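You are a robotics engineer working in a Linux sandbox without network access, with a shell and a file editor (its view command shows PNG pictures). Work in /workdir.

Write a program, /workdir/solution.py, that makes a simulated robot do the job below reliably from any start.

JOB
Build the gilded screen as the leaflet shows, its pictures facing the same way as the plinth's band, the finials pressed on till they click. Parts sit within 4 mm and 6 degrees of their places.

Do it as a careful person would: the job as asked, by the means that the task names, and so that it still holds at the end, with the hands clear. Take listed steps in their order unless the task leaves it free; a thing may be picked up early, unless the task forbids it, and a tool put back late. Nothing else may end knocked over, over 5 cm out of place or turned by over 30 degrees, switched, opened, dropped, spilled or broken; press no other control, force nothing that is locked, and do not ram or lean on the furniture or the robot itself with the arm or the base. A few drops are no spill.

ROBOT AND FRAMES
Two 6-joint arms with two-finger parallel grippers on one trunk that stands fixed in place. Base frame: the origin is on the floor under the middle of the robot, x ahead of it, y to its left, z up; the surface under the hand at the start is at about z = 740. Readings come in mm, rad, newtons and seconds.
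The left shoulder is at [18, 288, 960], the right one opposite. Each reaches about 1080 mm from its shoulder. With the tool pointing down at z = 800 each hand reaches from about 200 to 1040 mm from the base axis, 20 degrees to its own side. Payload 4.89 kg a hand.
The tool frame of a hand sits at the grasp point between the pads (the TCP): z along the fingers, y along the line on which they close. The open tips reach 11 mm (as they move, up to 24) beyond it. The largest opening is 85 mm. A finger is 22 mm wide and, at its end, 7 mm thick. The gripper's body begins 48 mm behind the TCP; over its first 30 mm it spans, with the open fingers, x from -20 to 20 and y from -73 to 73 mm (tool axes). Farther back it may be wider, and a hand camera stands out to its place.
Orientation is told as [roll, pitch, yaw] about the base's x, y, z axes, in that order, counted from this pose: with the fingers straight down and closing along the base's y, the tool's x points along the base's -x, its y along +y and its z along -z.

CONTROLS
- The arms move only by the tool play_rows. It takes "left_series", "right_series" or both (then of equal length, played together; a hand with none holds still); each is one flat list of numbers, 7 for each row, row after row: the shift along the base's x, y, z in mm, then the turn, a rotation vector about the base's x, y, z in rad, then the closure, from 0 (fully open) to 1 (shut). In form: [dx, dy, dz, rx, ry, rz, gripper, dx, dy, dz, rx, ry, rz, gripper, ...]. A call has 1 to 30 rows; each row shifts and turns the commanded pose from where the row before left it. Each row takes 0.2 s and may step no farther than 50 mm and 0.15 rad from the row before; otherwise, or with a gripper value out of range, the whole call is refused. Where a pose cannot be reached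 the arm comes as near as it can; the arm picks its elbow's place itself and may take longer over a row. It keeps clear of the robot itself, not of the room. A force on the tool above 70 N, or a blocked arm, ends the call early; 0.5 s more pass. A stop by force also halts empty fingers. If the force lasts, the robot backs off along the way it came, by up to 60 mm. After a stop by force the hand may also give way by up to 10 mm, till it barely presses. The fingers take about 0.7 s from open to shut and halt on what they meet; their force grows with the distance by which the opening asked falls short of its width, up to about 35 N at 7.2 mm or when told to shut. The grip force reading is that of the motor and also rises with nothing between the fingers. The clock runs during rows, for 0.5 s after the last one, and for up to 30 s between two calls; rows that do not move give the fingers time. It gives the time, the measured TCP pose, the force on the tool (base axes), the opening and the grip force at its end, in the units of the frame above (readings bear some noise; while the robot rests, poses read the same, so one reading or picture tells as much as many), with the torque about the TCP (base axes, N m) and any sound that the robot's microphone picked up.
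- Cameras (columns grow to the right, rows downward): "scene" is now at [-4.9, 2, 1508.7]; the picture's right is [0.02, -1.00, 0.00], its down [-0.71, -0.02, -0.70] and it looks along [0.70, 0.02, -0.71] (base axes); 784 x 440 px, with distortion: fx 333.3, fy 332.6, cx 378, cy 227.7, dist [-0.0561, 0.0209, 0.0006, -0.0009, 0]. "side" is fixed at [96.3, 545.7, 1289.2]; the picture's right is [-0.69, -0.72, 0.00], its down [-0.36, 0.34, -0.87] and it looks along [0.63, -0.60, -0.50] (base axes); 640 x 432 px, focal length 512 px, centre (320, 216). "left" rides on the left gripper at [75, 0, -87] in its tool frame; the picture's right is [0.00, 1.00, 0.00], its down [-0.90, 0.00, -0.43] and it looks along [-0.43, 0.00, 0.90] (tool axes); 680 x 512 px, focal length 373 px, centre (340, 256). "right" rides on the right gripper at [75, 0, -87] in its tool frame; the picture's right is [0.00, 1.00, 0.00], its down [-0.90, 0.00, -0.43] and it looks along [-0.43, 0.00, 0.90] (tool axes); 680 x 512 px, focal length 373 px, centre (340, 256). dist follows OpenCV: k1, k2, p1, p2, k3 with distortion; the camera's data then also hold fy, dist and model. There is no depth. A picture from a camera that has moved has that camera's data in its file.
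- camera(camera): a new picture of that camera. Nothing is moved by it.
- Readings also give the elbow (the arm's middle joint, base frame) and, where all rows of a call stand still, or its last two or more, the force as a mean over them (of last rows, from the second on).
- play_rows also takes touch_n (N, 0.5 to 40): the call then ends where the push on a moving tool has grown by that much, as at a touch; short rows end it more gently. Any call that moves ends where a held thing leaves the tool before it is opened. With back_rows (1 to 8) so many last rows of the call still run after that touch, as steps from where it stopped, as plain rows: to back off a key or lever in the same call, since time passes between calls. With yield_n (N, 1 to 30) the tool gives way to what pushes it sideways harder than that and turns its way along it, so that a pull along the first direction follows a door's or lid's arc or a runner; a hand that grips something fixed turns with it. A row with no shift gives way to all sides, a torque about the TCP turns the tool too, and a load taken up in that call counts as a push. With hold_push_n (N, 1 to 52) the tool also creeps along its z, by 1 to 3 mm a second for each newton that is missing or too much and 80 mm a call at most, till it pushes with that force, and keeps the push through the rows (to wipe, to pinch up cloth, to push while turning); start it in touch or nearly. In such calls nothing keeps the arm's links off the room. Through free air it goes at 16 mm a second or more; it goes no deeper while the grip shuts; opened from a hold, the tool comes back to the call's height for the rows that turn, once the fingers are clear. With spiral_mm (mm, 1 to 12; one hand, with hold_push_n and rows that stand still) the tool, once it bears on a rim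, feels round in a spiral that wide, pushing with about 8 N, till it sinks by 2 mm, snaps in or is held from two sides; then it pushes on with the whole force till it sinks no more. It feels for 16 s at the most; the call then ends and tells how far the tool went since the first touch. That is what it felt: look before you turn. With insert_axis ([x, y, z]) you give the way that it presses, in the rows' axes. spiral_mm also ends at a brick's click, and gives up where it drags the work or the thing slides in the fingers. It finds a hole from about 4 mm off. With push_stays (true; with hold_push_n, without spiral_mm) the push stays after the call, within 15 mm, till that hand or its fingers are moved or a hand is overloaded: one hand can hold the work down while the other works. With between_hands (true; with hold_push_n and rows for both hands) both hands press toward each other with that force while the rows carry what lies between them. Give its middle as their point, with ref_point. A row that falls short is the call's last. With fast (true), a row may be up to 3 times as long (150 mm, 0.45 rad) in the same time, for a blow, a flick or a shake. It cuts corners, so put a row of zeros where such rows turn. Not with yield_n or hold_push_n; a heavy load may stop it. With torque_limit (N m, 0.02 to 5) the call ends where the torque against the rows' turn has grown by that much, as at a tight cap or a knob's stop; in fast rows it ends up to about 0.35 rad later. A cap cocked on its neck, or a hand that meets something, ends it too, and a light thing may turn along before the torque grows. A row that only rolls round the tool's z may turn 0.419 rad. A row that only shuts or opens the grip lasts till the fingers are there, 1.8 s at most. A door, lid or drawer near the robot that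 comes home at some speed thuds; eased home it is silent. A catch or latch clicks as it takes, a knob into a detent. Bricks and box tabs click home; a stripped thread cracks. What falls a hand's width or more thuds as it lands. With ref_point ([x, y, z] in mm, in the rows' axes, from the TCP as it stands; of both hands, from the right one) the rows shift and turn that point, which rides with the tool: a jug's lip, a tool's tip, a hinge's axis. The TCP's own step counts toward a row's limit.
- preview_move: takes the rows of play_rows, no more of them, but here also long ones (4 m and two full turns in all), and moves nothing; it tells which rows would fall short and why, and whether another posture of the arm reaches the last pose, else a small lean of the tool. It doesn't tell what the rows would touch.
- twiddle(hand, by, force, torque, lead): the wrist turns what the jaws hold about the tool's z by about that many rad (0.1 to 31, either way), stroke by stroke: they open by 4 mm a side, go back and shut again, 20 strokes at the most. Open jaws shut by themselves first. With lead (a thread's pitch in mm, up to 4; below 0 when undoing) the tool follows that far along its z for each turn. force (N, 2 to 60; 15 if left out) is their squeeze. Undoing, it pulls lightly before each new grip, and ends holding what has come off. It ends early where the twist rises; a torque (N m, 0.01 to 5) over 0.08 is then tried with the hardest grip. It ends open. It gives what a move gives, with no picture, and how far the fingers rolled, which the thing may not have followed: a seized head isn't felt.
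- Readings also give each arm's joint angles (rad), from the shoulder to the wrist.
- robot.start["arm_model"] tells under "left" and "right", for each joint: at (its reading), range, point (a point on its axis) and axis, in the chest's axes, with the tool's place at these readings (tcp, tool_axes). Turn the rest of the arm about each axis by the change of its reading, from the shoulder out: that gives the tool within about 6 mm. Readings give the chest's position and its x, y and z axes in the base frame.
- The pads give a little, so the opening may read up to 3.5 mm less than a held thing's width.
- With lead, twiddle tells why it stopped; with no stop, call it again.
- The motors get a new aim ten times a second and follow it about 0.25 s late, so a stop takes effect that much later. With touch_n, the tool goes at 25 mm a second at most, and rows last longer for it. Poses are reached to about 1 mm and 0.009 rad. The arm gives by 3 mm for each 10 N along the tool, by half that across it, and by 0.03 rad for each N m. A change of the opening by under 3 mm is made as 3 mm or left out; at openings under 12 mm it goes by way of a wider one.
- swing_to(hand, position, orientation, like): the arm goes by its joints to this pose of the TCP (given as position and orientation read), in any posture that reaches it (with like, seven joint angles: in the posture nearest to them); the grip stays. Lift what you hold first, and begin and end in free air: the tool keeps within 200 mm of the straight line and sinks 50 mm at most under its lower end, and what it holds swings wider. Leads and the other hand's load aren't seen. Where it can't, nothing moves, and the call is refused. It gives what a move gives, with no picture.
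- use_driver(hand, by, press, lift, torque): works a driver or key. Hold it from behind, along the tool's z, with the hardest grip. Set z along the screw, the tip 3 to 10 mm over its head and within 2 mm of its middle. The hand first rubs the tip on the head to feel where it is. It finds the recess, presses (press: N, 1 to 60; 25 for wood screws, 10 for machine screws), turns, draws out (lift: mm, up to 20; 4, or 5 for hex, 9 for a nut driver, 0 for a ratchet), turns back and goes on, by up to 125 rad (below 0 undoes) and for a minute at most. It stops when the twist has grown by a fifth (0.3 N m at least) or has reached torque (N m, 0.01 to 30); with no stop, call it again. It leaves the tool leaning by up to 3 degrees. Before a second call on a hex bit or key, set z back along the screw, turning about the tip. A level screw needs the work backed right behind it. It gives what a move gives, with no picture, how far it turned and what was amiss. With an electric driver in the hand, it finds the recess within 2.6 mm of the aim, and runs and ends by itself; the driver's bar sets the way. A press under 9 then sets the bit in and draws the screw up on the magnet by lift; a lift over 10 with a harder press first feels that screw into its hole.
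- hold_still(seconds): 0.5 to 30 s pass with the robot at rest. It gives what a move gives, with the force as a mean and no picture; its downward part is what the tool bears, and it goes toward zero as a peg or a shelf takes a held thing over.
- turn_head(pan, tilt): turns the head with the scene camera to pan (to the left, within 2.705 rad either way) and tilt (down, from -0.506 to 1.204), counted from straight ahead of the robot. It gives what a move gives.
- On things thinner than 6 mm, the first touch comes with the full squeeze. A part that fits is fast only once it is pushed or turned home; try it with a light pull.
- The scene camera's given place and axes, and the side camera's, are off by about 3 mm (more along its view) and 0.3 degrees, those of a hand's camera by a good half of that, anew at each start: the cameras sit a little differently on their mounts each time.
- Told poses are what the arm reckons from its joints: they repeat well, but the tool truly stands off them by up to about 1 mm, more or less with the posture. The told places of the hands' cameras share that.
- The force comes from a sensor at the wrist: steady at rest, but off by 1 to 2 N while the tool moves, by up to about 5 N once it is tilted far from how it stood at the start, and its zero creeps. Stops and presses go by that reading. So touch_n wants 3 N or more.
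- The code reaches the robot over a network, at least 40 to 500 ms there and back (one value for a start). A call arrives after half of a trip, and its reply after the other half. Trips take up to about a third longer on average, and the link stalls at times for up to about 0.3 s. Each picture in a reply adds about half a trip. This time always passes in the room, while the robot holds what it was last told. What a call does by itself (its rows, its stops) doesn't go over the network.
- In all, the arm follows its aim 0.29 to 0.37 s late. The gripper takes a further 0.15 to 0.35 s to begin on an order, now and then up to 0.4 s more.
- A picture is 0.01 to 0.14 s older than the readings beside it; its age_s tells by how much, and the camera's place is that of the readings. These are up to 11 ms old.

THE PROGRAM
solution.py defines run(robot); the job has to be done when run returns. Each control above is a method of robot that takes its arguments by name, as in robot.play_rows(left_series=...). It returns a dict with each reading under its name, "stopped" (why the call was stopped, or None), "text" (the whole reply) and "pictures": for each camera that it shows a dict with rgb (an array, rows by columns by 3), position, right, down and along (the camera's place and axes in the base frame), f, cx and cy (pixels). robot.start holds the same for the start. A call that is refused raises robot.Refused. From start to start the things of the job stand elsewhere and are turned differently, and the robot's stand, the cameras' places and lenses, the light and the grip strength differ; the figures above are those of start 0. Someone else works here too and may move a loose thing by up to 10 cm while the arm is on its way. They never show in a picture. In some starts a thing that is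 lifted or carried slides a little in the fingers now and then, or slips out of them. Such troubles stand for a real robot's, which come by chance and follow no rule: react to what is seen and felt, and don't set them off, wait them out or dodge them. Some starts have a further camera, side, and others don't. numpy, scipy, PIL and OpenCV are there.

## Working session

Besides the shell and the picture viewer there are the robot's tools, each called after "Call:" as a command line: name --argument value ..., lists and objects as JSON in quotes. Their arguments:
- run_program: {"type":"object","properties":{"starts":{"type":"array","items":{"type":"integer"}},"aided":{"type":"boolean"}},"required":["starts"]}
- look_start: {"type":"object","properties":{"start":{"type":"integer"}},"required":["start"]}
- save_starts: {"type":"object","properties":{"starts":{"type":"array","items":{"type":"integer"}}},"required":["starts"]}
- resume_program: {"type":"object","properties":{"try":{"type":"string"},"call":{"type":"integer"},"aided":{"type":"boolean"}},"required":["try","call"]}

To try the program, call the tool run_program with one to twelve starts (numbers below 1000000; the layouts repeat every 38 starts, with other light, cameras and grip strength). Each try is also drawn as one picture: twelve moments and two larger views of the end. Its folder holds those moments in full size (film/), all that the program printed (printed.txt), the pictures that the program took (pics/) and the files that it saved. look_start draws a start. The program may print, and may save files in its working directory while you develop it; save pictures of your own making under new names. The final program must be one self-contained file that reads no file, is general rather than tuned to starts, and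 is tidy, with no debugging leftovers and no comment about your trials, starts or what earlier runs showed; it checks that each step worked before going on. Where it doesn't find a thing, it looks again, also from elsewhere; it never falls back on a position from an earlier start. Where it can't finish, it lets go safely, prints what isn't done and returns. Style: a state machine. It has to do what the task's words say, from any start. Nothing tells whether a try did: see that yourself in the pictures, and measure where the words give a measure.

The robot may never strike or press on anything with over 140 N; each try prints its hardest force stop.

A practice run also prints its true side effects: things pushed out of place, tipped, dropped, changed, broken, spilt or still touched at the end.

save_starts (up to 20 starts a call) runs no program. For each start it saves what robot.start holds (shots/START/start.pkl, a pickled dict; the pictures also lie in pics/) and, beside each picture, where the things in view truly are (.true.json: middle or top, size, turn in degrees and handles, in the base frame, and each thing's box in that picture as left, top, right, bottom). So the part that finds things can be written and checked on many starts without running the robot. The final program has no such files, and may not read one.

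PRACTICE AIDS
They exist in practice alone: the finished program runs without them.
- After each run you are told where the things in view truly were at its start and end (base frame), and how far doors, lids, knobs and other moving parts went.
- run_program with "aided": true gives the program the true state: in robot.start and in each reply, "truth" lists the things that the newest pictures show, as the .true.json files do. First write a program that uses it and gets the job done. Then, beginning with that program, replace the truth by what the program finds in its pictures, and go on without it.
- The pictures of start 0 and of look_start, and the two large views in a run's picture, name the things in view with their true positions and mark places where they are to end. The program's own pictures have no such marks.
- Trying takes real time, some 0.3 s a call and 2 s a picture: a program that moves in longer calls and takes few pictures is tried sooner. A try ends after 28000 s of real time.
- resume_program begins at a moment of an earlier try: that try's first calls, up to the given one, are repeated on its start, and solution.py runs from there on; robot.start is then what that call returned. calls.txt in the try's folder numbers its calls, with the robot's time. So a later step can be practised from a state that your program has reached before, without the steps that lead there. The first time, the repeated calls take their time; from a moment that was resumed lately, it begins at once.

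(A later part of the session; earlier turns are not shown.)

```bash
cd /workdir && cat src/h_plan.py
```

```text
# ------------------------------------------------------------------ choosing grasps

HOVER = 12.0
COST_LIMIT = 12.0


def tight(room):
    """The cost of having only so many mm to spare."""
    return 2 / (1 + room) if room >= 0 else np.inf


def lean_costs(tools):
    """The cost of leaning the tool; one that points upward is ruled out."""
    down = -tools[..., 2, 2]
    return np.where(down > -0.1, 0.6 * np.arccos(np.clip(down, -1, 1)) ** 2, np.inf)


def unlike(options, most):
    """The cheapest of some (cost, leg, ...), no two of them with much the same grasp."""
    kept = []
    for option in sorted((option for option in options if option[0] < np.inf), key=lambda option: option[0]):
        hand, tool = option[1].hand, option[1].grasp.tool
        rivals = [leg.grasp.tool for _, leg, *_ in kept if leg.hand is hand]
        if len(rivals) < most and all(apart(tool, rival) > 30 or norm((tool - rival)[:3, 3]) > 12 for rival in rivals):
            kept.append(option)
    return kept


class Leg:
    """One hand's share in moving a part: its grasp, and how far it opens to take the part.

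    A hand that gets the part from the other one meets it at the part's pose meeting.
    """

    def __init__(self, hand, grasp, opening=None, meeting=None):
        self.hand, self.grasp, self.opening, self.meeting = hand, grasp, opening, meeting


class Plan:
    """How a part gets into a slot.

    legs:  the hands that hold it in turn
    twin:  the turn with which the part goes into its seat; None if it is only laid down elsewhere
    sink:  how far above the seat it is let go
    """

    def __init__(self, cost, part, slot, legs, twin, sink):
        self.cost, self.part, self.slot, self.legs = cost, part, slot, legs
        self.twin, self.sink = twin, sink


class Planner:
    """Weighs the ways to bring one part into one slot."""

    def __init__(self, hands, scene, part, slot):
        self.hands, self.scene, self.part, self.slot = hands, scene, part, slot
        self.kind, self.obstacles = part.kind, scene.obstacles(part)
        self.rest, self.seat = scene.settled(part), scene.jig @ slot.seat
        self.tools = np.array([grasp.tool for grasp in self.kind.grasps])
        self.costs = np.array([grasp.cost for grasp in self.kind.grasps])
        self.pick_costs = self.costs + lean_costs(self.rest @ self.tools)

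    def seat_costs(self, tools):
        """The cost of each tool's lean at the seat, and of a camera that sees the joint from too high."""
        tools = self.seat @ tools
        sight = tools[..., :3, :3] @ CAMERA + tools[..., :3, 3] - apply(self.scene.jig, self.slot.joint)
        return lean_costs(tools) + 0.8 * np.maximum(unit(sight)[..., 2] - 0.5, 0)

    def take(self, hand, grasp):
        """The cost of picking the part up with a grasp, and the leg that does it."""
        tool, around = self.rest @ grasp.tool, self.obstacles + placed(self.rest, self.kind.shape.hull)
        room = hand.room(tool, grasp.width, self.obstacles)
        if room >= 0 and hand.room(raised(tool, 40), grasp.width, self.obstacles) >= 0:
            for extra, cost in ((22, 0), (14, 0.4), (9, 1.0)):
                opening = min(grasp.width + extra, WIDEST)
                way = hand.least_room([back(tool, far) for far in (0, 12, STANDOFF, CLEAR)], opening, around)
                if way >= 0:
                    cost += hand.stretch(back(tool, STANDOFF)) + hand.wariness(tool)
                    return cost + tight(room) + tight(way), Leg(hand, grasp, opening)
        return np.inf, None

    def put(self, hand, grasp, twin):
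        """The cost of setting the part in with a grasp, and how far it then has to sink by itself."""
        tool, top = self.seat @ twin @ grasp.tool, self.kind.stroke + HOVER
        opening = min(grasp.width + RELEASE, WIDEST)
        if hand.room(raised(tool, top), grasp.width, self.obstacles) < 0:
            return np.inf, None
        for sink in range(0, self.kind.sinks + 1, 2):
            low = raised(tool, sink)
            if hand.room(low, opening, self.obstacles) >= (1 if sink else 0):
                down = [raised(tool, height) for height in np.linspace(sink, top, 5)]
                away = [back(low, far) for far in (0, 15, STANDOFF, CLEAR)]
                seated = self.obstacles + placed(self.seat, self.kind.shape.hull)
                room = min(hand.least_room(down, grasp.width, self.obstacles), hand.least_room(away, opening, seated))
                return 0.06 * sink + 2 * tight(room) + hand.stretch(raised(tool, top)), sink
        return np.inf, None

    def direct(self, limit):
        """The best plan under a cost limit by which one hand takes the part and sets it in, or None."""
        twins, best = self.kind.twins, None
        costs = self.pick_costs[:, None] + self.seat_costs(np.array(twins) @ self.tools[:, None])
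        for index in np.argsort(costs.min(1)):
            if costs[index].min() + 0.6 >= limit:
                break
            for hand in self.hands:
                taking, leg = self.take(hand, self.kind.grasps[index])
                for turn in np.argsort(costs[index]):
                    cost = costs[index, turn] + taking
                    if cost + 0.6 >= limit:
                        break
                    putting, sink = self.put(hand, leg.grasp, twins[turn])
                    if cost + putting < limit:
                        limit = cost + putting
                        best = Plan(limit, self.part, self.slot, [leg], twins[turn], sink)
        return best

    def from_hand(self, hand):
        """The best plan for the part as a hand now holds it, or None."""
        leg, plans = Leg(hand, Grasp(inverse(hand.grip), hand.opening, 0)), []
        for twin in self.kind.twins:
            cost, sink = self.put(hand, leg.grasp, twin)
            cost += self.seat_costs(twin @ leg.grasp.tool)
            if cost < np.inf:
                plans.append(Plan(cost, self.part, self.slot, [leg], twin, sink))
        return min(plans, key=lambda plan: plan.cost) if plans else self.relay([(0, [leg])])

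    def starts(self):
        """Some good ways to pick the part up, as (cost, legs), the best first."""
        options = [(cost + taking, leg)
                   for grasp, cost in zip(self.kind.grasps, self.pick_costs) if cost < 9
                   for hand in self.hands for taking, leg in [self.take(hand, grasp)]]
        return [(cost, [leg]) for cost, leg in unlike(options, 12)]

    def aside(self):
        """A plan that only takes the part out of a tight spot, or None."""
        return next((Plan(cost, self.part, self.slot, legs, None, 0) for cost, legs in self.starts), None)

    def relay(self, starts):
        """The best plan that goes on from one of some (cost, legs) with one or two hand-overs, or None."""
        if not starts or self.kind is FINIAL:
            return None
        options = [(cost + putting, Leg(hand, grasp), sink)
                   for grasp, cost in zip(self.kind.grasps, self.costs + self.seat_costs(self.tools)) if cost < 4
                   for hand in self.hands for putting, sink in [self.put(hand, grasp, UPRIGHT)]]
        ends = [(cost, leg.hand, Grasp(inverse(twin) @ leg.grasp.tool, leg.grasp.width, 0), twin, sink)
                for cost, leg, sink in unlike(options, 20) for twin in self.kind.twins]
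        return self.last_pass(starts, ends) or self.last_pass(self.middle_pass(starts), ends)

    def middle_pass(self, starts):
        """Some good ways to go on from the best starts with a hand-over, as (cost, legs)."""
        grasps = [grasp for grasp in self.kind.grasps if grasp.cost < 2.3]
        options = [(cost + grasp.cost + passing, leg, legs)
                   for cost, legs in starts[:3] for grasp in grasps[::1 + len(grasps) // 400]
                   for passing, leg in [self.pass_on(legs[-1], grasp)]]
        return [(cost, legs + [leg]) for cost, leg, legs in unlike(options, 20)]

    def last_pass(self, starts, ends):
        """The best plan that joins a start to a grasp that can set the part in, or None."""
        pairs = [(first + last, legs, grasp, twin, sink) for first, legs in starts
                 for last, hand, grasp, twin, sink in ends if hand is not legs[-1].hand]
        best = None
        for cost, legs, grasp, twin, sink in sorted(pairs, key=lambda pair: pair[0]):
            if best and cost + 1 >= best.cost:
                break
            passing, leg = self.pass_on(legs[-1], grasp)
            if cost + passing < (best.cost if best else np.inf):
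                best = Plan(cost + passing, self.part, self.slot, legs + [leg], twin, sink)
        return best

    def pass_on(self, giver, grasp):
        """The cost of passing the part to a grasp of the other hand, and the leg of that hand."""
        taker, room = Leg(giver.hand.other, grasp, min(grasp.width + 18, WIDEST)), np.inf
        for mover, opening, holder in ((taker, taker.opening, giver), (giver, giver.grasp.width + RELEASE, taker)):
            holding = gripper_boxes(holder.grasp.tool, holder.grasp.width)
            for far in (0, 15, STANDOFF, CLEAR):
                moving = gripper_boxes(back(mover.grasp.tool, far), opening)
                room = min(room, gaps(moving, holding).min() - HAND_GAP)
                if room < 0 or gaps(moving, self.kind.shape.hull).min() < 2:
                    return np.inf, None
        for meeting in self.meetings(giver, taker):
            if all(self.meeting_room(meeting, *legs) >= 0 for legs in ((taker, giver), (giver, taker))):
                taker.meeting = meeting
                return 1 + 3 * tight(room), taker
        return np.inf, None

    def meetings(self, *legs):
        """Poses of the part over the board at which each hand comes from its own side, the best first."""
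        left, right = (apply(leg.grasp.tool, (20, 0, -200)) for leg in sorted(legs, key=lambda leg: leg.hand.side))
        frame = facing(self.kind.centre, unit(left - right), self.kind.centre - (left + right) / 2)
        x, _, z = self.scene.jig[:3, 3]
        for height, dip, yaw, roll in itertools.product((130, 210, 290), (0.4, 0, 0.9, 1.4), (0, 0.4, -0.4),
                                                        (0, 0.4, -0.4)):
            place = (np.clip(x - 110, 520, 620), 0, z + height)
            turn = spin(Z, yaw) @ spin(Y, -dip) @ spin(X, roll) @ facing(0 * X, Y, -Z)
            yield pose(place) @ turn @ inverse(frame)

    def meeting_room(self, meeting, mover, holder):
        """How many mm one hand has to spare where it meets the other, and on its way there."""
        tools = [back(meeting @ mover.grasp.tool, far) for far in (0, CLEAR)]
        other = holder.hand.boxes(meeting @ holder.grasp.tool, holder.grasp.width)
        room = mover.hand.least_room(tools, WIDEST, self.obstacles) - 12
        if room < 0:
            return room
        arms = [solid for tool in tools for solid in mover.hand.arm.boxes(tool)]
        return min(room, gaps(arms, other).min() - 20, gaps(placed(meeting, self.kind.shape.hull), self.obstacles).min() - 20)


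def best_plan(planners):
    """The plan for the first slot that has one, given each slot's planners; else one that moves a part aside."""
    for rivals in planners:
        plan = None
        for planner in rivals:
            plan = planner.direct(plan.cost if plan else COST_LIMIT) or plan
        for planner in rivals:
            plan = plan or planner.relay(planner.starts)
        if plan:
            return plan
    return next(filter(None, (planner.aside() for rivals in planners for planner in rivals)), None)


def resting_pose(hand, scene):
    """A pose of the tool at which its part lies on a free spot, steadily if that can be."""
    kind, obstacles = hand.part.kind, scene.obstacles()
    steady = [rest.frame @ twin @ inverse(hand.grip) for rest in kind.rests if not rest.holder for twin in kind.twins]
    turns = sorted(steady, key=lambda tool: tool[2, 2])[:2] + [facing(0 * X, -Z, Y), facing(0 * X, unit(X - Z), Y)]
    for turn, spot, yaw in itertools.product(turns, scene.free_spots()[:20], (0, 1, -1, 2, -2, 3, -3, 4)):
        tool = pose(spot, yaw * np.pi / 4 * Z) @ pose(turn=turn[:3, :3])
        tips = corners(placed(tool, finger_boxes(hand.opening)))
        tool = raised(tool, spot[2] - np.vstack([apply(tool @ hand.grip, kind.shape.points), tips])[:, 2].min())
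        above = raised(tool, 20)
        if min(hand.least_room([above, back(above, CLEAR)], WIDEST, obstacles), gaps(hand.load(above), obstacles).min()) > 12:
            return tool
    raise Trouble('there is no free spot')


def pressing_pose(hands, point, depth, obstacles):
    """The hand and pose with which one shut finger's end best presses a point down by depth."""
    options = []
    for hand, lean, yaw in itertools.product(hands, (0, 0.15, 0.3), np.arange(4) * QUARTER):
        along = np.sin(lean) * unit((point - hand.arm.base) * (1, 1, 0)) - np.cos(lean) * Z
        tool = facing(point, along, heading(yaw)) @ pose((0, -3.75, -finger_tip(0)))
        room = hand.least_room([raised(tool, STANDOFF), tool, raised(tool, -depth)], 0, obstacles)
        options.append((min(room, 10) - 10 * lean - abs(hand.arm.twist(tool)), hand, tool, room))
    _, hand, tool, room = max(options, key=lambda option: option[0])
    if room < -2:
        raise Trouble('no hand can come down on the part')
    return hand, tool
```

```bash
cd /workdir && cat src/j_job.py
```

```text
# ------------------------------------------------------------------ the job

class State(enum.Enum):
    PREPARE = 'calibrate the hand cameras and clear the view'
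    LOCATE = 'find the jig from afar'
    SURVEY = 'look over the whole table'
    SEARCH = 'look round for a part that is not where it was'
    CHOOSE = 'pick the next slot, its part and the grasp'
    APPROACH = 'come near the part and see where it lies'
    GRASP = 'take the part and lift it'
    HAND_OVER = 'pass the part to the other hand'
    REPLAN = 'plan anew for the part as it is held'
    CARRY = 'bring the part over its slot'
    ALIGN = 'line the part up by sight'
    INSERT = 'lower the part by touch'
    SNAP = 'push the finial on till it clicks'
    RELEASE = 'let go and draw back'
    CHECK = 'see whether the part sits'
    INSPECT = 'take a closer look at a part that does not seem to sit'
    PRESS = 'press the part home with a finger tip'
    RECOVER = 'get clear after a trouble'
    SET_DOWN = 'lay the part down on a free spot'
    FINISH = 'take the hands away'
    DONE = 'done'


MOST_TROUBLES = 14
MOST_SURVEYS = 4
MOST_PRESSES = 2
HEAD_TURNS = ((0, 0.79), (0.35, 0.7), (-0.35, 0.7), (0, 0.55))


class Job:
    """The state machine: each state is a method that returns the next state."""

    def __init__(self, robot):
        self.link = Link(robot)
        self.hands = [Hand(side, self.link) for side in ('left', 'right')]
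        self.hands[0].other, self.hands[1].other = self.hands[::-1]
        self.scene = None
        self.plan = None
        self.seat = None
        self.lost_at = self.doubted = None
        self.surveys = self.troubles = self.presses = 0

    def run(self, state=State.PREPARE):
        while state is not State.DONE:
            try:
                state = getattr(self, state.name.lower())()
            except (Trouble, ValueError) as trouble:
                print(f'While trying to {state.value}: {trouble}.')
                self.troubles += 1
                if state is State.FINISH:
                    break
                state = State.FINISH if self.troubles > MOST_TROUBLES + 3 else State.RECOVER
        steps = self.scene.steps if self.scene else leaflet_steps()
        left = [slot.kind.name for step in steps for slot in step if not slot.done]
        print('Not done: ' + ', '.join(left) + '.' if left else 'The screen is built.')

    @property
    def hand(self):
        """The hand that holds the part of the plan, or is to take it."""
        return self.plan.legs[0].hand

    def park(self, *hands):
        for hand in hands:
            if apart(hand.tool, hand.home) > 20:
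                hand.travel(hand.home, self.scene.obstacles())

    # Finding things

    def overview(self):
        return View(self.link.call('camera', camera='scene')['pictures']['scene'])

    def look_from(self, targets):
        """Takes a picture of each (point, direction of sight, distance) with the hand that does it best."""
        scene, shots, tours = self.scene, [], {hand: [] for hand in self.hands}
        obstacles = scene.obstacles() + placed(scene.jig, [UNSEEN_POSTS] if scene.missing(POST) else [])
        for target, sight, distance in targets:
            offers = [(cost + norm(hand.arm.base - target) / 500 + farther / 100, tool, hand)
                      for hand in self.hands for farther in (0, 25)
                      for cost, tool in itertools.islice(hand.viewpoints(
                          target, distance + farther, obstacles, lambda eye: 4 * angle_between(unit(target - eye), sight),
                          hand.home), 1)]
            if offers:
                _, tool, hand = min(offers, key=lambda offer: offer[0])
                tours[hand].append(tool)
        self.park(*self.hands)
        for hand, tools in tours.items():
            while tools:
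                tools.sort(key=lambda tool: apart(tool, hand.tool))
                if hand.visit([(0, tools.pop(0))], obstacles):
                    shots.append((hand, hand.look()))
            hand.travel(hand.home, obstacles)
        if not shots:
            raise Trouble('no hand gets to where it could see')
        return shots

    def prepare(self):
        for hand in self.hands:
            hand.calibrate()
            hand.goes(hand.home, [UNSEEN])
        return State.LOCATE

    def locate(self):
        for pan, tilt in HEAD_TURNS:
            self.link.call('turn_head', pan=pan, tilt=tilt)
            view = self.overview()
            jig, quality = find_plinth(view)
            if quality > 0.35:
                self.scene = self.scene or Scene(jig)
                self.scene.jig = jig
                self.scene.find_leaflet([view])
                return State.SURVEY
        raise Trouble('the plinth is nowhere to be seen')

    def survey(self):
        scene, turn = self.scene, heading(0.9 * self.surveys * (-1) ** self.surveys)
        self.surveys += 1
        shots = self.look_from([(apply(scene.jig, (x, y, BOARD_TOP)), np.sin(lean) * turn - np.cos(lean) * Z, 300)
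                                for x, lean in ((-140, 0.37), (-10, 0.6), (100, 0.15))
                                for y in (-350, -180, -10, 150, 300, 440)])
        views = [view for _, view in shots]
        if not scene.find_jig(views):
            return State.LOCATE if self.surveys < MOST_SURVEYS else State.FINISH
        for hand in self.hands:
            own = [view for owner, view in shots if owner is hand]
            hand.neutral = scene.board_tint(own, hand.neutral)
            for view in own:
                view.neutral = hand.neutral
        scene.find_leaflet(views + [self.overview()])
        scene.take_stock(views, scene.ground(), thorough=self.surveys > 1 or bool(scene.built()))
        return State.SURVEY if self.surveys < 2 and any(map(scene.missing, KINDS)) else State.CHOOSE

    def search(self):
        middle = apply(inverse(self.scene.jig), self.lost_at) * (1, 1, 0) + BOARD_TOP * Z
        shots = self.look_from([(apply(self.scene.jig, middle + 50 * heading(turn)),
                                 unit(-0.5 * heading(turn) - Z), 280) for turn in np.pi / 4 + np.arange(4) * QUARTER])
        self.scene.take_stock([view for _, view in shots], self.scene.ground(middle, (170, 170)))
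        return State.SURVEY if any(map(self.scene.missing, KINDS)) and not self.surveys else State.CHOOSE

    def lose(self, place):
        """Notes that the part of the plan has to be found again, about at this place."""
        print(f'Looking for the {self.plan.part.kind.name} again.')
        if self.plan.part in self.scene.parts:
            self.scene.parts.remove(self.plan.part)
        self.lost_at, self.plan = place, None
        self.troubles += 1
        return State.SEARCH

    # Taking a part

    def choose(self):
        scene, self.plan, self.presses = self.scene, None, 0
        if self.doubted:
            # A part that was let go in its slot and has turned up nowhere else must be there.
            self.doubted.filled, self.doubted = scene.missing(self.doubted.kind) > 0, None
        slots = scene.next_slots()
        if not slots or self.troubles > MOST_TROUBLES:
            return State.FINISH
        parts = [part for part in scene.parts if part.kind in [slot.kind for slot in slots]]
        middle = np.mean([part.centre for part in parts] or [0 * X], 0)
        slots.sort(key=lambda slot: -norm(apply(scene.jig, slot.joint) - middle))
        self.plan = best_plan([[Planner(self.hands, scene, part, slot) for part in parts if part.kind is slot.kind]
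                               for slot in slots])
        if self.plan:
            return State.APPROACH
        return State.SURVEY if self.surveys < MOST_SURVEYS else State.FINISH

    def approach(self):
        scene, hand, part, legs = self.scene, self.hand, self.plan.part, self.plan.legs
        grasp, planned, views = legs[0].grasp, part.pose, []
        hand.tried.append(part.pose @ grasp.tool)
        self.park(hand.other)
        for close in (False, True):
            standoff = back(part.pose @ grasp.tool, STANDOFF)
            if close:
                hand.travel(standoff, scene.obstacles(), legs[0].opening)
            elif not hand.visit(self.side_views(part, standoff), scene.obstacles()):
                continue
            views.append(hand.look())
            if not scene.follow(part, views, 1.2 if len(views) > 1 else 3, 1.2):
                return self.lose(part.centre)
            if part.kind.moved(planned, part.pose) > 3:
                cost, leg = Planner(self.hands, scene, part, self.plan.slot).take(hand, grasp)
                if cost == np.inf:
                    self.troubles += 1
                    return State.CHOOSE
                legs[0] = leg
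        hand.asked = legs[0].opening
        return State.GRASP

    def side_views(self, part, standoff):
        """Poses from which the hand sees a part from another side than at its standoff."""
        marks, in_way = apply(part.pose, part.kind.shape.points[::10]), self.scene.solids(part)
        own, face = unit(part.centre - apply(standoff, CAMERA)), part.pose[:3, 0]

        def cost(eye):
            sight = unit(part.centre - eye)
            return (4 * hidden(eye, marks, in_way).mean() + 3 * max(sight @ own - 0.5, 0) + 2 * (sight[2] + 0.75) ** 2
                    - 0.5 * sight[0] - (sight @ face if part.holder else 0))

        return self.hand.viewpoints(part.centre, 150 + 0.8 * part.kind.radius, self.scene.obstacles(), cost, standoff)

    def grasp(self):
        hand, part, grasp = self.hand, self.plan.part, self.plan.legs[0].grasp
        hand.seize(part, grasp)
        self.scene.parts.remove(part)
        hand.move(raised(hand.tool, 40), step=8)
        return self.onward()

    def onward(self):
        if self.plan.twin is None:
            return State.SET_DOWN
        return State.HAND_OVER if len(self.plan.legs) > 1 else State.CARRY

    def has_slid(self):
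        """Whether the part lies so differently in the fingers that the plan may not hold."""
        return self.plan.part.kind.moved(inverse(self.plan.legs[0].grasp.tool), self.hand.grip) > 7

    def hand_over(self):
        giver, leg, part = self.hand, self.plan.legs[1], self.plan.part
        taker, kind, obstacles = leg.hand, part.kind, self.scene.obstacles()
        self.park(taker)
        giver.travel(leg.meeting @ inverse(giver.grip), obstacles)
        taker.travel(back(leg.meeting @ leg.grasp.tool, CLEAR), obstacles, leg.opening)
        views = [taker.look(), giver.look()]
        held, quality = best_polish(kind, giver.tool @ giver.grip, views, [], [kind.slack(1), kind.slack(3)],
                                    giver.tool)
        if quality < 0.4:
            raise Trouble(f'the {kind.name} is not to be seen in the fingers')
        part.pose = giver.regrip(held)
        if self.has_slid():
            return State.REPLAN
        taker.seize(part, leg.grasp)
        self.plan.legs.pop(0)
        giver.let_go()
        self.park(giver)
        return self.onward()

    def replan(self):
        plan = Planner(self.hands, self.scene, self.plan.part, self.plan.slot).from_hand(self.hand)
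        if plan is None:
            return State.SET_DOWN
        self.plan = plan
        return self.onward()

    # Setting a part in

    def tool_at(self, height):
        """The pose of the tool that holds the part so far above its seat."""
        return raised(self.seat @ self.plan.twin, height) @ inverse(self.hand.grip)

    def carry(self):
        slot = self.plan.slot
        self.seat = self.scene.jig @ slot.seat
        above = self.tool_at(slot.kind.stroke + HOVER)
        self.hand.travel(shifted(above, -slot.kind.peek * self.seat[:3, 0]), self.scene.obstacles())
        self.post_watcher(self.hand, self.tool_at(self.plan.sink))
        return State.ALIGN

    def post_watcher(self, hand, low):
        """Brings the idle hand's camera to where it sees the joint, clear of the hand on its way down to low."""
        scene, slot = self.scene, self.plan.slot
        joint = apply(scene.jig, slot.joint)
        swept = hand.body() + hand.boxes(low, WIDEST) + hand.boxes(back(low, CLEAR), WIDEST)
        in_way = gripper_boxes(hand.tool, hand.opening) + scene.solids(slot)
        held = corners(placed(raised(self.seat, slot.kind.stroke + HOVER), slot.kind.shape.hull))
        marks = np.vstack([held[held[:, 2] < joint[2] + 60], joint + lattice((X, 12, 12), (Y, 12, 12)) + Z])
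        own = unit(joint - apply(hand.tool, CAMERA))

        def cost(eye):
            sight = unit(joint - eye)
            return (4 * hidden(eye, marks, in_way).mean() + 2 * (sight @ own) ** 2 + 1.5 * sight[1] ** 2
                    + 2 * (sight[2] + 0.5) ** 2)

        places = hand.other.viewpoints(joint + 5 * Z, max(200, 1.9 * slot.kind.radius), scene.obstacles() + swept,
                                       cost, hand.other.home)
        if not hand.other.visit(places, scene.obstacles()):
            self.park(hand.other)

    def views_of_slot(self):
        joint = apply(self.scene.jig, self.plan.slot.joint)
        return [hand.look() for hand in (self.hand, self.hand.other) if norm(hand.tool[:3, 3] - joint) < 300]

    def align(self):
        hand, slot = self.hand, self.plan.slot
        kind = slot.kind
        for _ in range(6):
            views = self.views_of_slot()
            held, self.seat, quality = self.scene.measure(
                views, slot, hand.tool @ hand.grip, [kind.slack(1), kind.slack(3)], hand.tool)
            if quality < 0.4:
                raise Trouble(f'the {kind.name} is not to be seen in the fingers')
            held = hand.regrip(held)
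            if self.has_slid():
                return State.REPLAN
            goal = self.tool_at(kind.stroke + 4)
            miss = np.linalg.norm(apply(goal @ hand.grip, kind.sole) - apply(held, kind.sole), axis=1).max()
            hand.aim(goal)
            if miss < 2.5:
                return State.INSERT
        raise Trouble(f'the {kind.name} could not be lined up')

    def insert(self):
        hand, kind, sink = self.hand, self.plan.slot.kind, self.plan.sink
        self.link.heard.clear()
        if hand.feel(raised(hand.tool, -10), 5, step=1) > 1.5:
            raise Trouble(f'the {kind.name} did not go in')
        if kind.stroke > sink + 20:
            hand.feel(self.tool_at(sink + 5), 8)
        low = self.tool_at(sink)[2, 3]
        hand.feel(raised(hand.tool, low - hand.tool[2, 3] - (0 if sink else 5)), 5, step=1)
        if hand.tool[2, 3] > low + (6 if kind is FINIAL else 4.5):
            raise Trouble(f'the {kind.name} stuck on its way down')
        return State.SNAP if kind is FINIAL else State.RELEASE

    def snap(self):
        for force in (20, 30):
            if not self.link.clicked():
                self.hand.feel(raised(self.hand.tool, -14), force, step=1)
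        return State.RELEASE

    def release(self):
        self.plan.slot.filled = True
        self.hand.let_go(self.plan.legs[0].grasp.width)
        return State.CHECK

    def height_over_seat(self, views):
        """How far above its seat the views show the part; None if they don't show it in line with the seat."""
        scene, slot, twin = self.scene, self.plan.slot, self.plan.twin
        kind = slot.kind
        found, self.seat, quality = scene.measure(
            views, slot, self.seat @ twin, [[0.3, 0.3, rise, 0.01, 0.01, 0.01] for rise in (1.5, kind.stroke / 2)])
        offset = apply(found, kind.centre) - apply(self.seat @ twin, kind.centre)
        if (quality < 0.35 or paint_share(kind, found, views, scene.solids(slot)) < 0.45 or offset[2] < -5
                or norm(offset[:2]) > 4 or angle_between(found[:3, 2], Z) > np.radians(6)):
            return None
        self.plan.part.pose = found
        return offset[2]

    def sits(self, height):
        """Whether a part seen at this height is home; a finial has to have clicked or to resist all pressing."""
        if height is None or height > 3.5:
            return False
        return self.plan.slot.kind is not FINIAL or self.link.clicked() or self.presses == MOST_PRESSES and height < 2

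    def accept(self):
        self.plan.slot.done, self.troubles, self.surveys = True, 0, 0
        for hand in self.hands:
            hand.tried.clear()
        return State.CHOOSE

    def check(self):
        views = self.views_of_slot()
        return self.accept() if views and self.sits(self.height_over_seat(views)) else State.INSPECT

    def inspect(self):
        slot, part = self.plan.slot, self.plan.part
        middle = apply(self.seat, slot.kind.centre)
        shots = self.look_from([(middle, unit(X + aside * Y - 0.6 * Z), 200 + slot.kind.radius) for aside in (-0.5, 0.5)])
        height = self.height_over_seat([view for _, view in shots])
        if self.sits(height):
            return self.accept()
        if height is None:
            slot.filled, self.doubted = False, slot
            return self.lose(middle)
        if self.presses < MOST_PRESSES:
            return State.PRESS
        print(f'The {slot.kind.name} does not sit; taking it again.')
        slot.filled, part.holder = False, []
        self.scene.parts.append(part)
        self.troubles += 1
        return State.CHOOSE

    def press(self):
        scene, slot, part = self.scene, self.plan.slot, self.plan.part
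        self.presses += 1
        top = apply(part.pose, part.kind.centre)
        top[2] = corners(part.hull)[:, 2].max()
        depth = min(part.pose[2, 3] - self.seat[2, 3], 25)
        hand, tool = pressing_pose(self.hands, top, depth, scene.obstacles(slot))
        self.plan.legs[0].hand = hand
        hand.travel(raised(tool, STANDOFF), scene.obstacles() + part.hull, 0)
        self.post_watcher(hand, raised(tool, -depth))
        hand.feel(raised(tool, -depth - 5), 8, step=2)
        for force in (25, 40) if part.kind is FINIAL else (14,):
            if not self.link.clicked():
                hand.feel(raised(hand.tool, -18), force, step=1)
        hand.move(raised(tool, STANDOFF), step=8)
        hand.spread(WIDEST, scene.obstacles() + part.hull)
        return State.CHECK

    # Troubles

    def recover(self):
        if self.scene is None:
            return State.LOCATE if self.troubles < 3 else State.DONE
        if self.plan is None:
            return State.CHOOSE
        hand, slot, part = self.hand, self.plan.slot, self.plan.part
        if not hand.other.part and hand.other.asked == 0:
            hand.other.let_go(WIDEST)
        if part in self.scene.parts:
            if gaps(placed(hand.tool, finger_boxes(hand.opening)), part.hull).min() < 15:
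                hand.let_go(self.plan.legs[0].opening - RELEASE)
            return State.CHOOSE
        self.seat = self.scene.jig @ slot.seat
        held = hand.tool @ hand.grip
        near = self.plan.twin is not None and norm((apply(held, part.kind.centre) - self.seat[:3, 3])[:2]) < 25
        if not hand.part:
            hand.let_go(hand.opening if slot.filled else self.plan.legs[0].grasp.width)
            slot.filled = near or slot.filled
            return State.CHECK if slot.filled else self.lose(held[:3, 3])
        if near:
            hand.move(raised(hand.tool, max(self.tool_at(slot.kind.stroke + HOVER)[2, 3] - hand.tool[2, 3], 0)), step=5)
        return State.SET_DOWN if self.troubles % 3 == 0 or self.troubles > MOST_TROUBLES else State.REPLAN

    def set_down(self):
        hand, part = self.hand, self.plan.part
        tool = resting_pose(hand, self.scene)
        hand.travel(raised(tool, 20), self.scene.obstacles())
        hand.feel(raised(tool, -12), 4, step=1.5)
        place = apply(hand.tool @ hand.grip, part.kind.centre)
        hand.let_go()
        return self.lose(place)

    def finish(self):
        for hand in self.hands:
            if hand.part:
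                hand.feel(raised(hand.tool, self.scene.jig[2, 3] + TABLE_TOP - hand.tool[2, 3]), 4)
                hand.let_go()
        self.park(*self.hands)
        return State.DONE


def run(robot):
    Job(robot).run()
```

```bash
cd /workdir && cat src/z_dev.py sim.py build.py; cat lg.sh tr.sh; ls; ls runs | tail -30
```

```text
# ---- development layer: log, snapshots, recorder
import pickle, time, base64, traceback, sys
LOG = []
def log(*a): LOG.append(' '.join(str(np.round(x, 1 if np.ndim(x) else 2).tolist()).replace(', ', ' ') if isinstance(x, (np.ndarray, float, np.floating)) else str(x) for x in a))
def rel(a, b):
    d = inverse(a) @ b
    return np.r_[d[:3, 3], np.degrees(Rotation.from_matrix(d[:3, :3]).as_rotvec())]
class Recorder:
    def __init__(self, robot):
        self.robot, self.start, self.Refused, self.replies, self.n, self.now = robot, robot.start, robot.Refused, [], 0, 0
    def __getattr__(self, name):
        def call(**kw):
            self.n += 1
            try: r = getattr(self.robot, name)(**kw)
            except self.Refused as e:
                self.replies.append(('refused', str(e))); log('   #%d REFUSED' % self.n, name, e); raise
            rec = dict(r)
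            if rec.get('pictures'): rec['pictures'] = {k: {a: b for a, b in p.items() if a != 'rgb'} for k, p in rec['pictures'].items()}
            self.replies.append((name, rec)); self.now = r.get('time_s', self.now)
            if name == 'play_rows':
                side = 'left' if 'left_series' in kw else 'right'; rows = np.reshape(kw[side + '_series'], (-1, 7))
                extra = {k: v for k, v in kw.items() if 'series' not in k}
                log('   #%d' % self.n, side[0], len(rows), 'rows', rows[:, :3].sum(0), extra or '', '->', np.array(r[side + '_position']), 'F', np.array(r[side + '_wrist_force']), 'w', r[side + '_width'], (r['stopped'] or '').replace('the force on the tool changed by as much as was asked', 'touch').split('; the commanded pose')[0],
                    {k: r[k] for k in r if 'sound' in k or 'heard' in k} or '')
            else: log('   #%d' % self.n, name, kw)
            return r
        return call
KN = {k.name: k for k in KINDS}
def snapshot(job):
    s = job.scene
    return dict(jig=s.jig, holders=s.holders, leaflet=s.leaflet, parts=[(p.kind.name, p.pose, p.holder, p.quality) for p in s.parts],
                filled=[[x.filled for x in st] for st in s.steps], hands=[(h.correction, h.neutral, h.asked) for h in job.hands], surveys=job.surveys,
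                model=job.link.readings['arm_model'], readings={k: v for k, v in job.link.readings.items() if k not in ('pictures', 'truth')})
def restore(job, d):
    s = job.scene = Scene(d['jig']); s.holders, s.leaflet = d['holders'], d['leaflet']
    s.parts = [Part(KN[n], *a) for n, *a in d['parts']]
    for st, f in zip(s.steps, d['filled']):
        for x, y in zip(st, f): x.filled = x.done = y
    for h, (c, n, a) in zip(job.hands, d['hands']): h.correction, h.neutral, h.asked = c, n, a
    job.surveys = d['surveys']
def traced(cls, name, after):
    f = getattr(cls, name)
    def g(self, *a, **k):
        before = copy.copy(a[0].pose) if name == 'follow' else None
        t = time.process_time(); r = f(self, *a, **k); after(self, a, r, before, time.process_time() - t); return r
    setattr(cls, name, g)
traced(Scene, 'follow', lambda s, a, r, b, t: log('  follow', a[0].kind.name, r, 'q', a[0].quality, rel(b, a[0].pose)))
traced(Scene, 'measure', lambda s, a, r, b, t: log('  measure', len(a[0]), 'q', r[2], 'off', min((rel(r[1] @ w, r[0]) * np.r_[np.diag(w)[:3], np.diag(w)[:3]].round() for w in (a[1].kind.twins if a[1].kind is not FINIAL else [UPRIGHT])), key=lambda d: np.abs(d[3:]).sum()) if a[1].kind is not FINIAL else np.r_[r[0][:3, 3] - r[1][:3, 3], np.degrees(r[0][:2, 2])], 'moved', rel(a[2], r[0]), 'anchor', rel(s.jig @ a[1].seat, r[1])[:2], 'jig', rel(np.eye(4), s.jig)[[0, 1, 2, 5]], '%.0fs' % t))
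_lo = lock_on
def lock_on(v, b):
    c = v.camera; r = _lo(v, b)
    if not r or norm((v.camera - c)[:3, 3]) > 3.5: log('  lock', r, (v.camera - c)[:3, 3])
    return r
traced(Scene, 'search', lambda s, a, r, b, t: log('  search', a[0].name, a[1][0].fallen if a[1] else '', [(apply(inverse(s.jig), p.centre).round().tolist(), round(float(p.quality), 2)) for p in s.parts if p.kind is a[0]], '%.0fs' % t))
_bp = best_polish
def best_polish(*a):
    r = _bp(*a)
    if not a[3]: log('  inhand q', r[1], rel(a[1], r[0]))
    return r
_ps = paint_share
def paint_share(*a, **k):
    r = _ps(*a, **k)
    if sys._getframe(1).f_code.co_name in ('height_over_seat', 'follow'): log('  paint', float(r))
    return r
_fp = find_plinth
def find_plinth(v):
    r = _fp(v); log('  plinth', r[1], r[0][:3, 3] if r[0] is not None else ''); return r
class Stop(Exception): pass
def run(robot):
    rec = Recorder(robot); snaps = {}; t0 = time.time()
    if RESUME:
        d = pickle.loads(base64.b64decode(RESUME)); rec.start = dict(d['readings'], **robot.start)
    job = Job(rec); said = []
    if RESUME: restore(job, d)
    def wrap(state):
        f = getattr(job, state.name.lower())
        def g():
            log(state.name, 'call', rec.n, 't', rec.now, 'real', round(time.time() - t0))
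            if state is State.CHOOSE:
                snaps[rec.n] = copy.deepcopy(snapshot(job))
                if len(job.scene.built()) >= STOP_AT: raise Stop
            try: r = f()
            except Trouble as e:
                log('  TROUBLE', e); said.append(state.name[:3] + ':' + (job.plan.slot.kind.name[:4] if job.plan else '')); raise
            if state in (State.CHOOSE, State.REPLAN) and job.plan and r in (State.APPROACH, State.CARRY, State.HAND_OVER):
                p = job.plan; log('  plan', p.slot.kind.name, p.slot.seat[1, 3], 'cost', p.cost, 'sink', p.sink, 'from', apply(inverse(job.scene.jig), p.part.centre), [(l.hand.side, l.grasp.width, l.opening, l.grasp.tool[:3, 3].round(1).tolist(), l.grasp.tool[:3, 2].round(2).tolist()) for l in p.legs])
            return r
        setattr(job, state.name.lower(), g)
    for state in State:
        if state is not State.DONE: wrap(state)
    global print
    say = print; print = lambda *a: log('  PRINT', *a)
    try:
        job.run(State.CHOOSE if RESUME else State.PREPARE)
    except Stop:
        if 'experiment' in globals():
            try: experiment(job)
            except Exception: log(traceback.format_exc()); said.append('EXC')
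    except Exception:
        log(traceback.format_exc()); said.append('EXC')
    print = say
    open('log.txt', 'w').write('\n'.join(LOG) + '\n'); pickle.dump(dict(snaps=snaps, replies=rec.replies, start={k: v for k, v in rec.start.items()}, resume=RESUME), open('rec.pkl', 'wb'))
    say('built', len(job.scene.built()) if job.scene else 0, 'calls', rec.n, 't', round(rec.now), 'real', round(time.time() - t0), 'cpu', round(time.process_time()), 'MB', __import__('resource').getrusage(0).ru_maxrss // 1024, *said[:12])
"""kinematic dry run of the state machine with perfect perception: sim.py MODE seeds..."""
from dv import *
import dv as DV, traceback
from t9 import truth
K={k.name:k for k in KINDS}
NM={'grooved post':'post','short green panel':'green panel','gilded rail':'rail','top beam':'beam','sun crest':'crest','acorn finial':'finial'}
class Rob:
    Refused=ZeroDivisionError
    def __init__(s,st): s.start=st; s.r={k:v for k,v in st.items() if k!='pictures'}; s.job=None; s.worst=(99,''); s.n=0; s.state=''
    def play_rows(s,**k):
        side='left' if 'left_series' in k else 'right'; h=s.job.hands[side=='right']; t=h.tool; s.n+=1
        ob=s.job.scene.obstacles(*([s.job.plan.part] if s.job.plan and s.state in('GRASP','HAND_OVER') else []),*([s.job.plan.slot] if s.job.plan and s.state in ('RELEASE','PRESS') else []))
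        for row in np.reshape(k[side+'_series'],(-1,7)):
            assert norm(row[:3])<=50 and norm(row[3:6])<=.15,row
            t=pose(t[:3,3]+row[:3],pose(turn=row[3:6])[:3,:3]@t[:3,:3]); w=WIDEST*(1-row[6])
            if w<1 and s.job.plan and s.state!='PRESS': w=[l.grasp.width for l in s.job.plan.legs if l.hand is h][0]
            g=min(gaps(h.boxes(t,w),ob+h.other.boxes(h.other.tool,h.other.opening)).min(),h.arm.spare(t)+12)
            if g<s.worst[0]: s.worst=(round(g,1),s.state,s.job.plan.part.kind.name if s.job.plan else '')
        s.r.update({side+'_position':t[:3,3],side+'_orientation':Rotation.from_matrix(t[:3,:3]*(-1,1,-1)).as_euler('xyz'),side+'_width':w,'stopped':None})
        return s.r
def lay(sc,kind,xy,yaw,rest=None):
    rest=rest or [r for r in kind.rests if not r.holder][0]
    f=pose((*xy,0),yaw*Z)@rest.frame; f=shifted(f,(xy[0],xy[1],0)-apply(f,kind.centre)); p=apply(f,kind.shape.points); on=inward(p,BOARD)>0
    if inward(apply(f,kind.centre),BOARD)<=0 and inward(p,BOARD).max()>-0.5: return None
    f=raised(f,(BOARD_TOP if on.any() else TABLE_TOP)-p[:,2].min()); part=Part(kind,sc.jig@f)
    return part if gaps(part.hull[:1],sc.solids()+sc.leaflet+placed(sc.jig,CLUTTER)).min()>0 else None
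def world(seed,mode):
    s=seed%38; rng=np.random.default_rng(seed); T=truth(s)
    c=np.mean([t['centre'] for t in T if t['name']=='grooved post'],0)
    known={}
    for f in glob.glob('v/found*.pkl'):
        known[int(f[7:-4])]=pickle.load(open(f,'rb'))
    crest=[t for t in T if t['name']=='sun crest'][0]['centre']
    sc=Scene(pose((crest[0]+75,crest[1]+345,782)))
    sc.leaflet=placed(sc.jig@inverse(known[0][0]),known[0][1])
    if s in known: sc.jig,sc.leaflet=known[s][:2]
    for t in T:
        k=K[NM.get(t['name'],t['name'])]; rest=k.rests[0]
        if rest.holder:
            z=sc.jig[2,3]+BOARD_TOP+rest.key_height+rest.frame[2,3]
            p=Part(k,pose((*t['centre'][:2],z)),rest.holder); sc.parts.append(p); sc.holders+=placed(p.pose,p.holder)
    loose=[(K[n],p) for n,p in known[s][3] if not K[n].rests[0].holder] if s in known else []
    for k,p in loose: sc.parts.append(Part(k,p))
    for t in T:
        k=K[NM.get(t['name'],t['name'])]
        if not k.rests[0].holder and sc.missing(k):
            xy=np.array(t['centre'][:2])-sc.jig[:2,3]
            for i in range(300):
                p=lay(sc,k,xy+rng.normal(size=2)*i*.3,np.radians(t['yaw']+(90 if k is not FINIAL else 0)))
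                if p: sc.parts.append(p); break
    while sc.missing(FINIAL):
        p=lay(sc,FINIAL,rng.uniform((-210,-150),(100,440)),rng.uniform(0,7))
        if p: sc.parts.append(p)
    if mode!='plain':
        for old in list(sc.parts):
            if (mode=='moved' and not old.holder) or (mode=='fallen' and rng.random()<0.3):
                sc.parts.remove(old); xy=apply(inverse(sc.jig),old.centre)[:2]
                while True:
                    rests=[r for r in old.kind.rests if not r.holder]
                    p=lay(sc,old.kind,xy+heading(rng.uniform(0,7))[:2]*rng.uniform(20,100 if mode=='moved' else 200),rng.uniform(0,7),rests[rng.integers(len(rests))] if mode=='fallen' else None)
                    if p and p.centre[0]>380: sc.parts.append(p); break
    return sc
Hand.look=lambda s:None
Scene.follow=lambda *a:True
Scene.measure=lambda s,v,slot,f,*a:(f,s.jig@slot.seat,.8)
DV.best_polish=lambda k,f,*a:(f,.8); DV.paint_share=lambda *a:1; Link.clicked=lambda s:True
def _ins(j): j.hand.feel(j.tool_at(j.plan.sink),5); return State.RELEASE
Job.insert=_ins
def _survey(j): j.surveys+=1; return State.CHOOSE
Job.survey=_survey; Job.search=lambda j:State.CHOOSE
def _sd(j):
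    h,p=j.hand,j.plan.part; t=resting_pose(h,j.scene); h.travel(raised(t,20),j.scene.obstacles()); h.feel(t,4); f=h.tool@h.grip; h.let_go()
    c=apply(inverse(j.scene.jig)@f,p.kind.centre); up=f[2,:3]
    rest=min((r for r in p.kind.rests if not r.holder),key=lambda r:norm(r.frame[2,:3]-up))
    j.scene.parts.append(lay(j.scene,p.kind,c[:2],0.3,rest) or Part(p.kind,f)); j.troubles+=1; j.plan=None; return State.CHOOSE
Job.set_down=_sd
def go(arg):
    mode,seed=arg; t0=time.time(); sc=world(seed,mode); rob=Rob(pickle.load(open(f'shots/{seed%38}/start.pkl','rb'))); j=rob.job=Job(rob); j.scene=sc; out=[]
    DV.print=lambda *a:None
    st=State.CHOOSE
    for h in j.hands: h.move(h.home)
    rob.worst=(99,)
    def at(p): return str(apply(inverse(sc.jig),p.centre).round().astype(int))
    while st is not State.DONE:
        rob.state=st.name; t=time.time(); was=st
        try: st=getattr(j,st.name.lower())()
        except Trouble as e:
            out.append(f'{st.name[:4]}:{j.plan.part.kind.name[:4]+at(j.plan.part) if j.plan else ""}:{str(e)[:14]}'); j.troubles+=1
            if st is State.FINISH: break
            pickle.dump((sc.jig,),open('v/x.pkl','wb'))
            st=State.RECOVER if j.troubles<MOST_TROUBLES+4 else State.FINISH
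        except Exception: out.append(traceback.format_exc()); break
        if was is State.CHOOSE:
            p=j.plan
            if p and (len(p.legs)>1 or p.twin is None or p.cost>8): out.append(f"{p.part.kind.name[:4]}{at(p.part)}{'>'.join(l.hand.side[0] for l in p.legs)}{'-aside' if p.twin is None else ''} c{p.cost:.0f}")
            if not p and sc.next_slots():
                slot=sc.next_slots()[0]; part=[p for p in sc.parts if p.kind is slot.kind][0]; out.append(f'NONE {slot.kind.name}{at(part)}')
                sc.parts.remove(part); slot.filled=True; j.troubles=0; st=State.CHOOSE
        if time.time()-t>25: out.append(f'slow {was.name} {time.time()-t:.0f}')
    return f'{seed} {sc.jig[:2,3].round()} n{rob.n} {time.time()-t0:.0f}s worst{rob.worst} '+' | '.join(out[:14])
if __name__=='__main__':
    from multiprocessing import Pool
    for o in Pool(int(os.environ.get("NP",2))).imap(go,[(sys.argv[1],int(a)) for a in sys.argv[2:]]): sys.stdout.write(o.replace('np.float64','')+'\n'); sys.stdout.flush()
"""build.py final | dev [stop=N] [resume=RUN:CALL] [exp=file]"""
import sys,glob,pickle,base64
src=''.join(open(f).read() for f in sorted(glob.glob('/workdir/src/[a-y]_*.py')))
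if sys.argv[1]=='dev':
    o=dict(a.split('=') for a in sys.argv[2:]); res=None
    if 'resume' in o:
        r,c=o['resume'].split(':'); res=base64.b64encode(pickle.dumps(pickle.load(open(f'/workdir/runs/{r}/rec.pkl','rb'))['snaps'][int(c)])).decode()
    src+=f"\nSTOP_AT={o.get('stop',99)}\nRESUME={res!r}\n"+open('/workdir/src/z_dev.py').read()
    if 'exp' in o: src+='\n'+open(o['exp']).read()
open('/workdir/solution.py','w').write(src); compile(src,'solution.py','exec')
#!/bin/bash
# lg.sh RUN [pattern] : the log without calls
d=$(ls -d /workdir/runs/$1* | tail -1); grep -v "^   #" $d/log.txt | grep -E "${2:-.}" | cut -c1-${3:-200}
#!/bin/bash
# tr.sh RUN [before] [after] [max]: the log round the first troubles
d=$(ls -d /workdir/runs/$1 | tail -1); grep -v "PRINT While\|  paint" $d/log.txt | grep -m${4:-1} -B${2:-14} -A${3:-6} "TROUBLE" | cut -c1-${5:-190}
build.py
cal005.npy
cases.py
dev.py
dv.py
e1.py
e2.py
e3.py
e4.py
e5.py
lg.sh
lib0.py
mont.py
pics
pl005.npy
rp.py
runs
shots
sim.py
solution.py
solution_x.py
src
src_v1
src_v2
src_v3
src_v4
src_v5
start0
sub.py
t1.py
t10.py
t11.py
t12.py
t13.py
t14.py
t15.py
t16.py
t17.py
t18.py
t19.py
t2.py
t20.py
t21.py
t22.py
t23.py
t24.py
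t25.py
t26.py
t27.py
t28.py
t29.py
t3.py
t30.py
t31.py
t32.py
t33.py
t34.py
t35.py
t36.py
t37.py
t38.py
t39.py
t4.py
t40.py
t41.py
t42.py
t43.py
t44.py
t45.py
t46.py
t47.py
t48.py
t49.py
t5.py
t50.py
t51.py
t52.py
t53.py
t54.py
t55.py
t56.py
t57.py
t58.py
t59.py
t6.py
t60.py
t61.py
t62.py
t63.py
t64.py
t65.py
t66.py
t67.py
t68.py
t69.py
t7.py
t8.py
t9.py
tr.sh
v
x1.py
x2.py
x3.py
016_start8
016_start9
017_start11
017_start12
017_start14
017_start15
017_start16
017_start17
017_start18
017_start19
018_start21
018_start22
018_start23
018_start24
018_start26
018_start27
018_start58
018_start63
019_start104
019_start105
019_start106
019_start107
019_start108
019_start109
019_start110
019_start111
019_start76
019_start79
019_start80
019_start89
```

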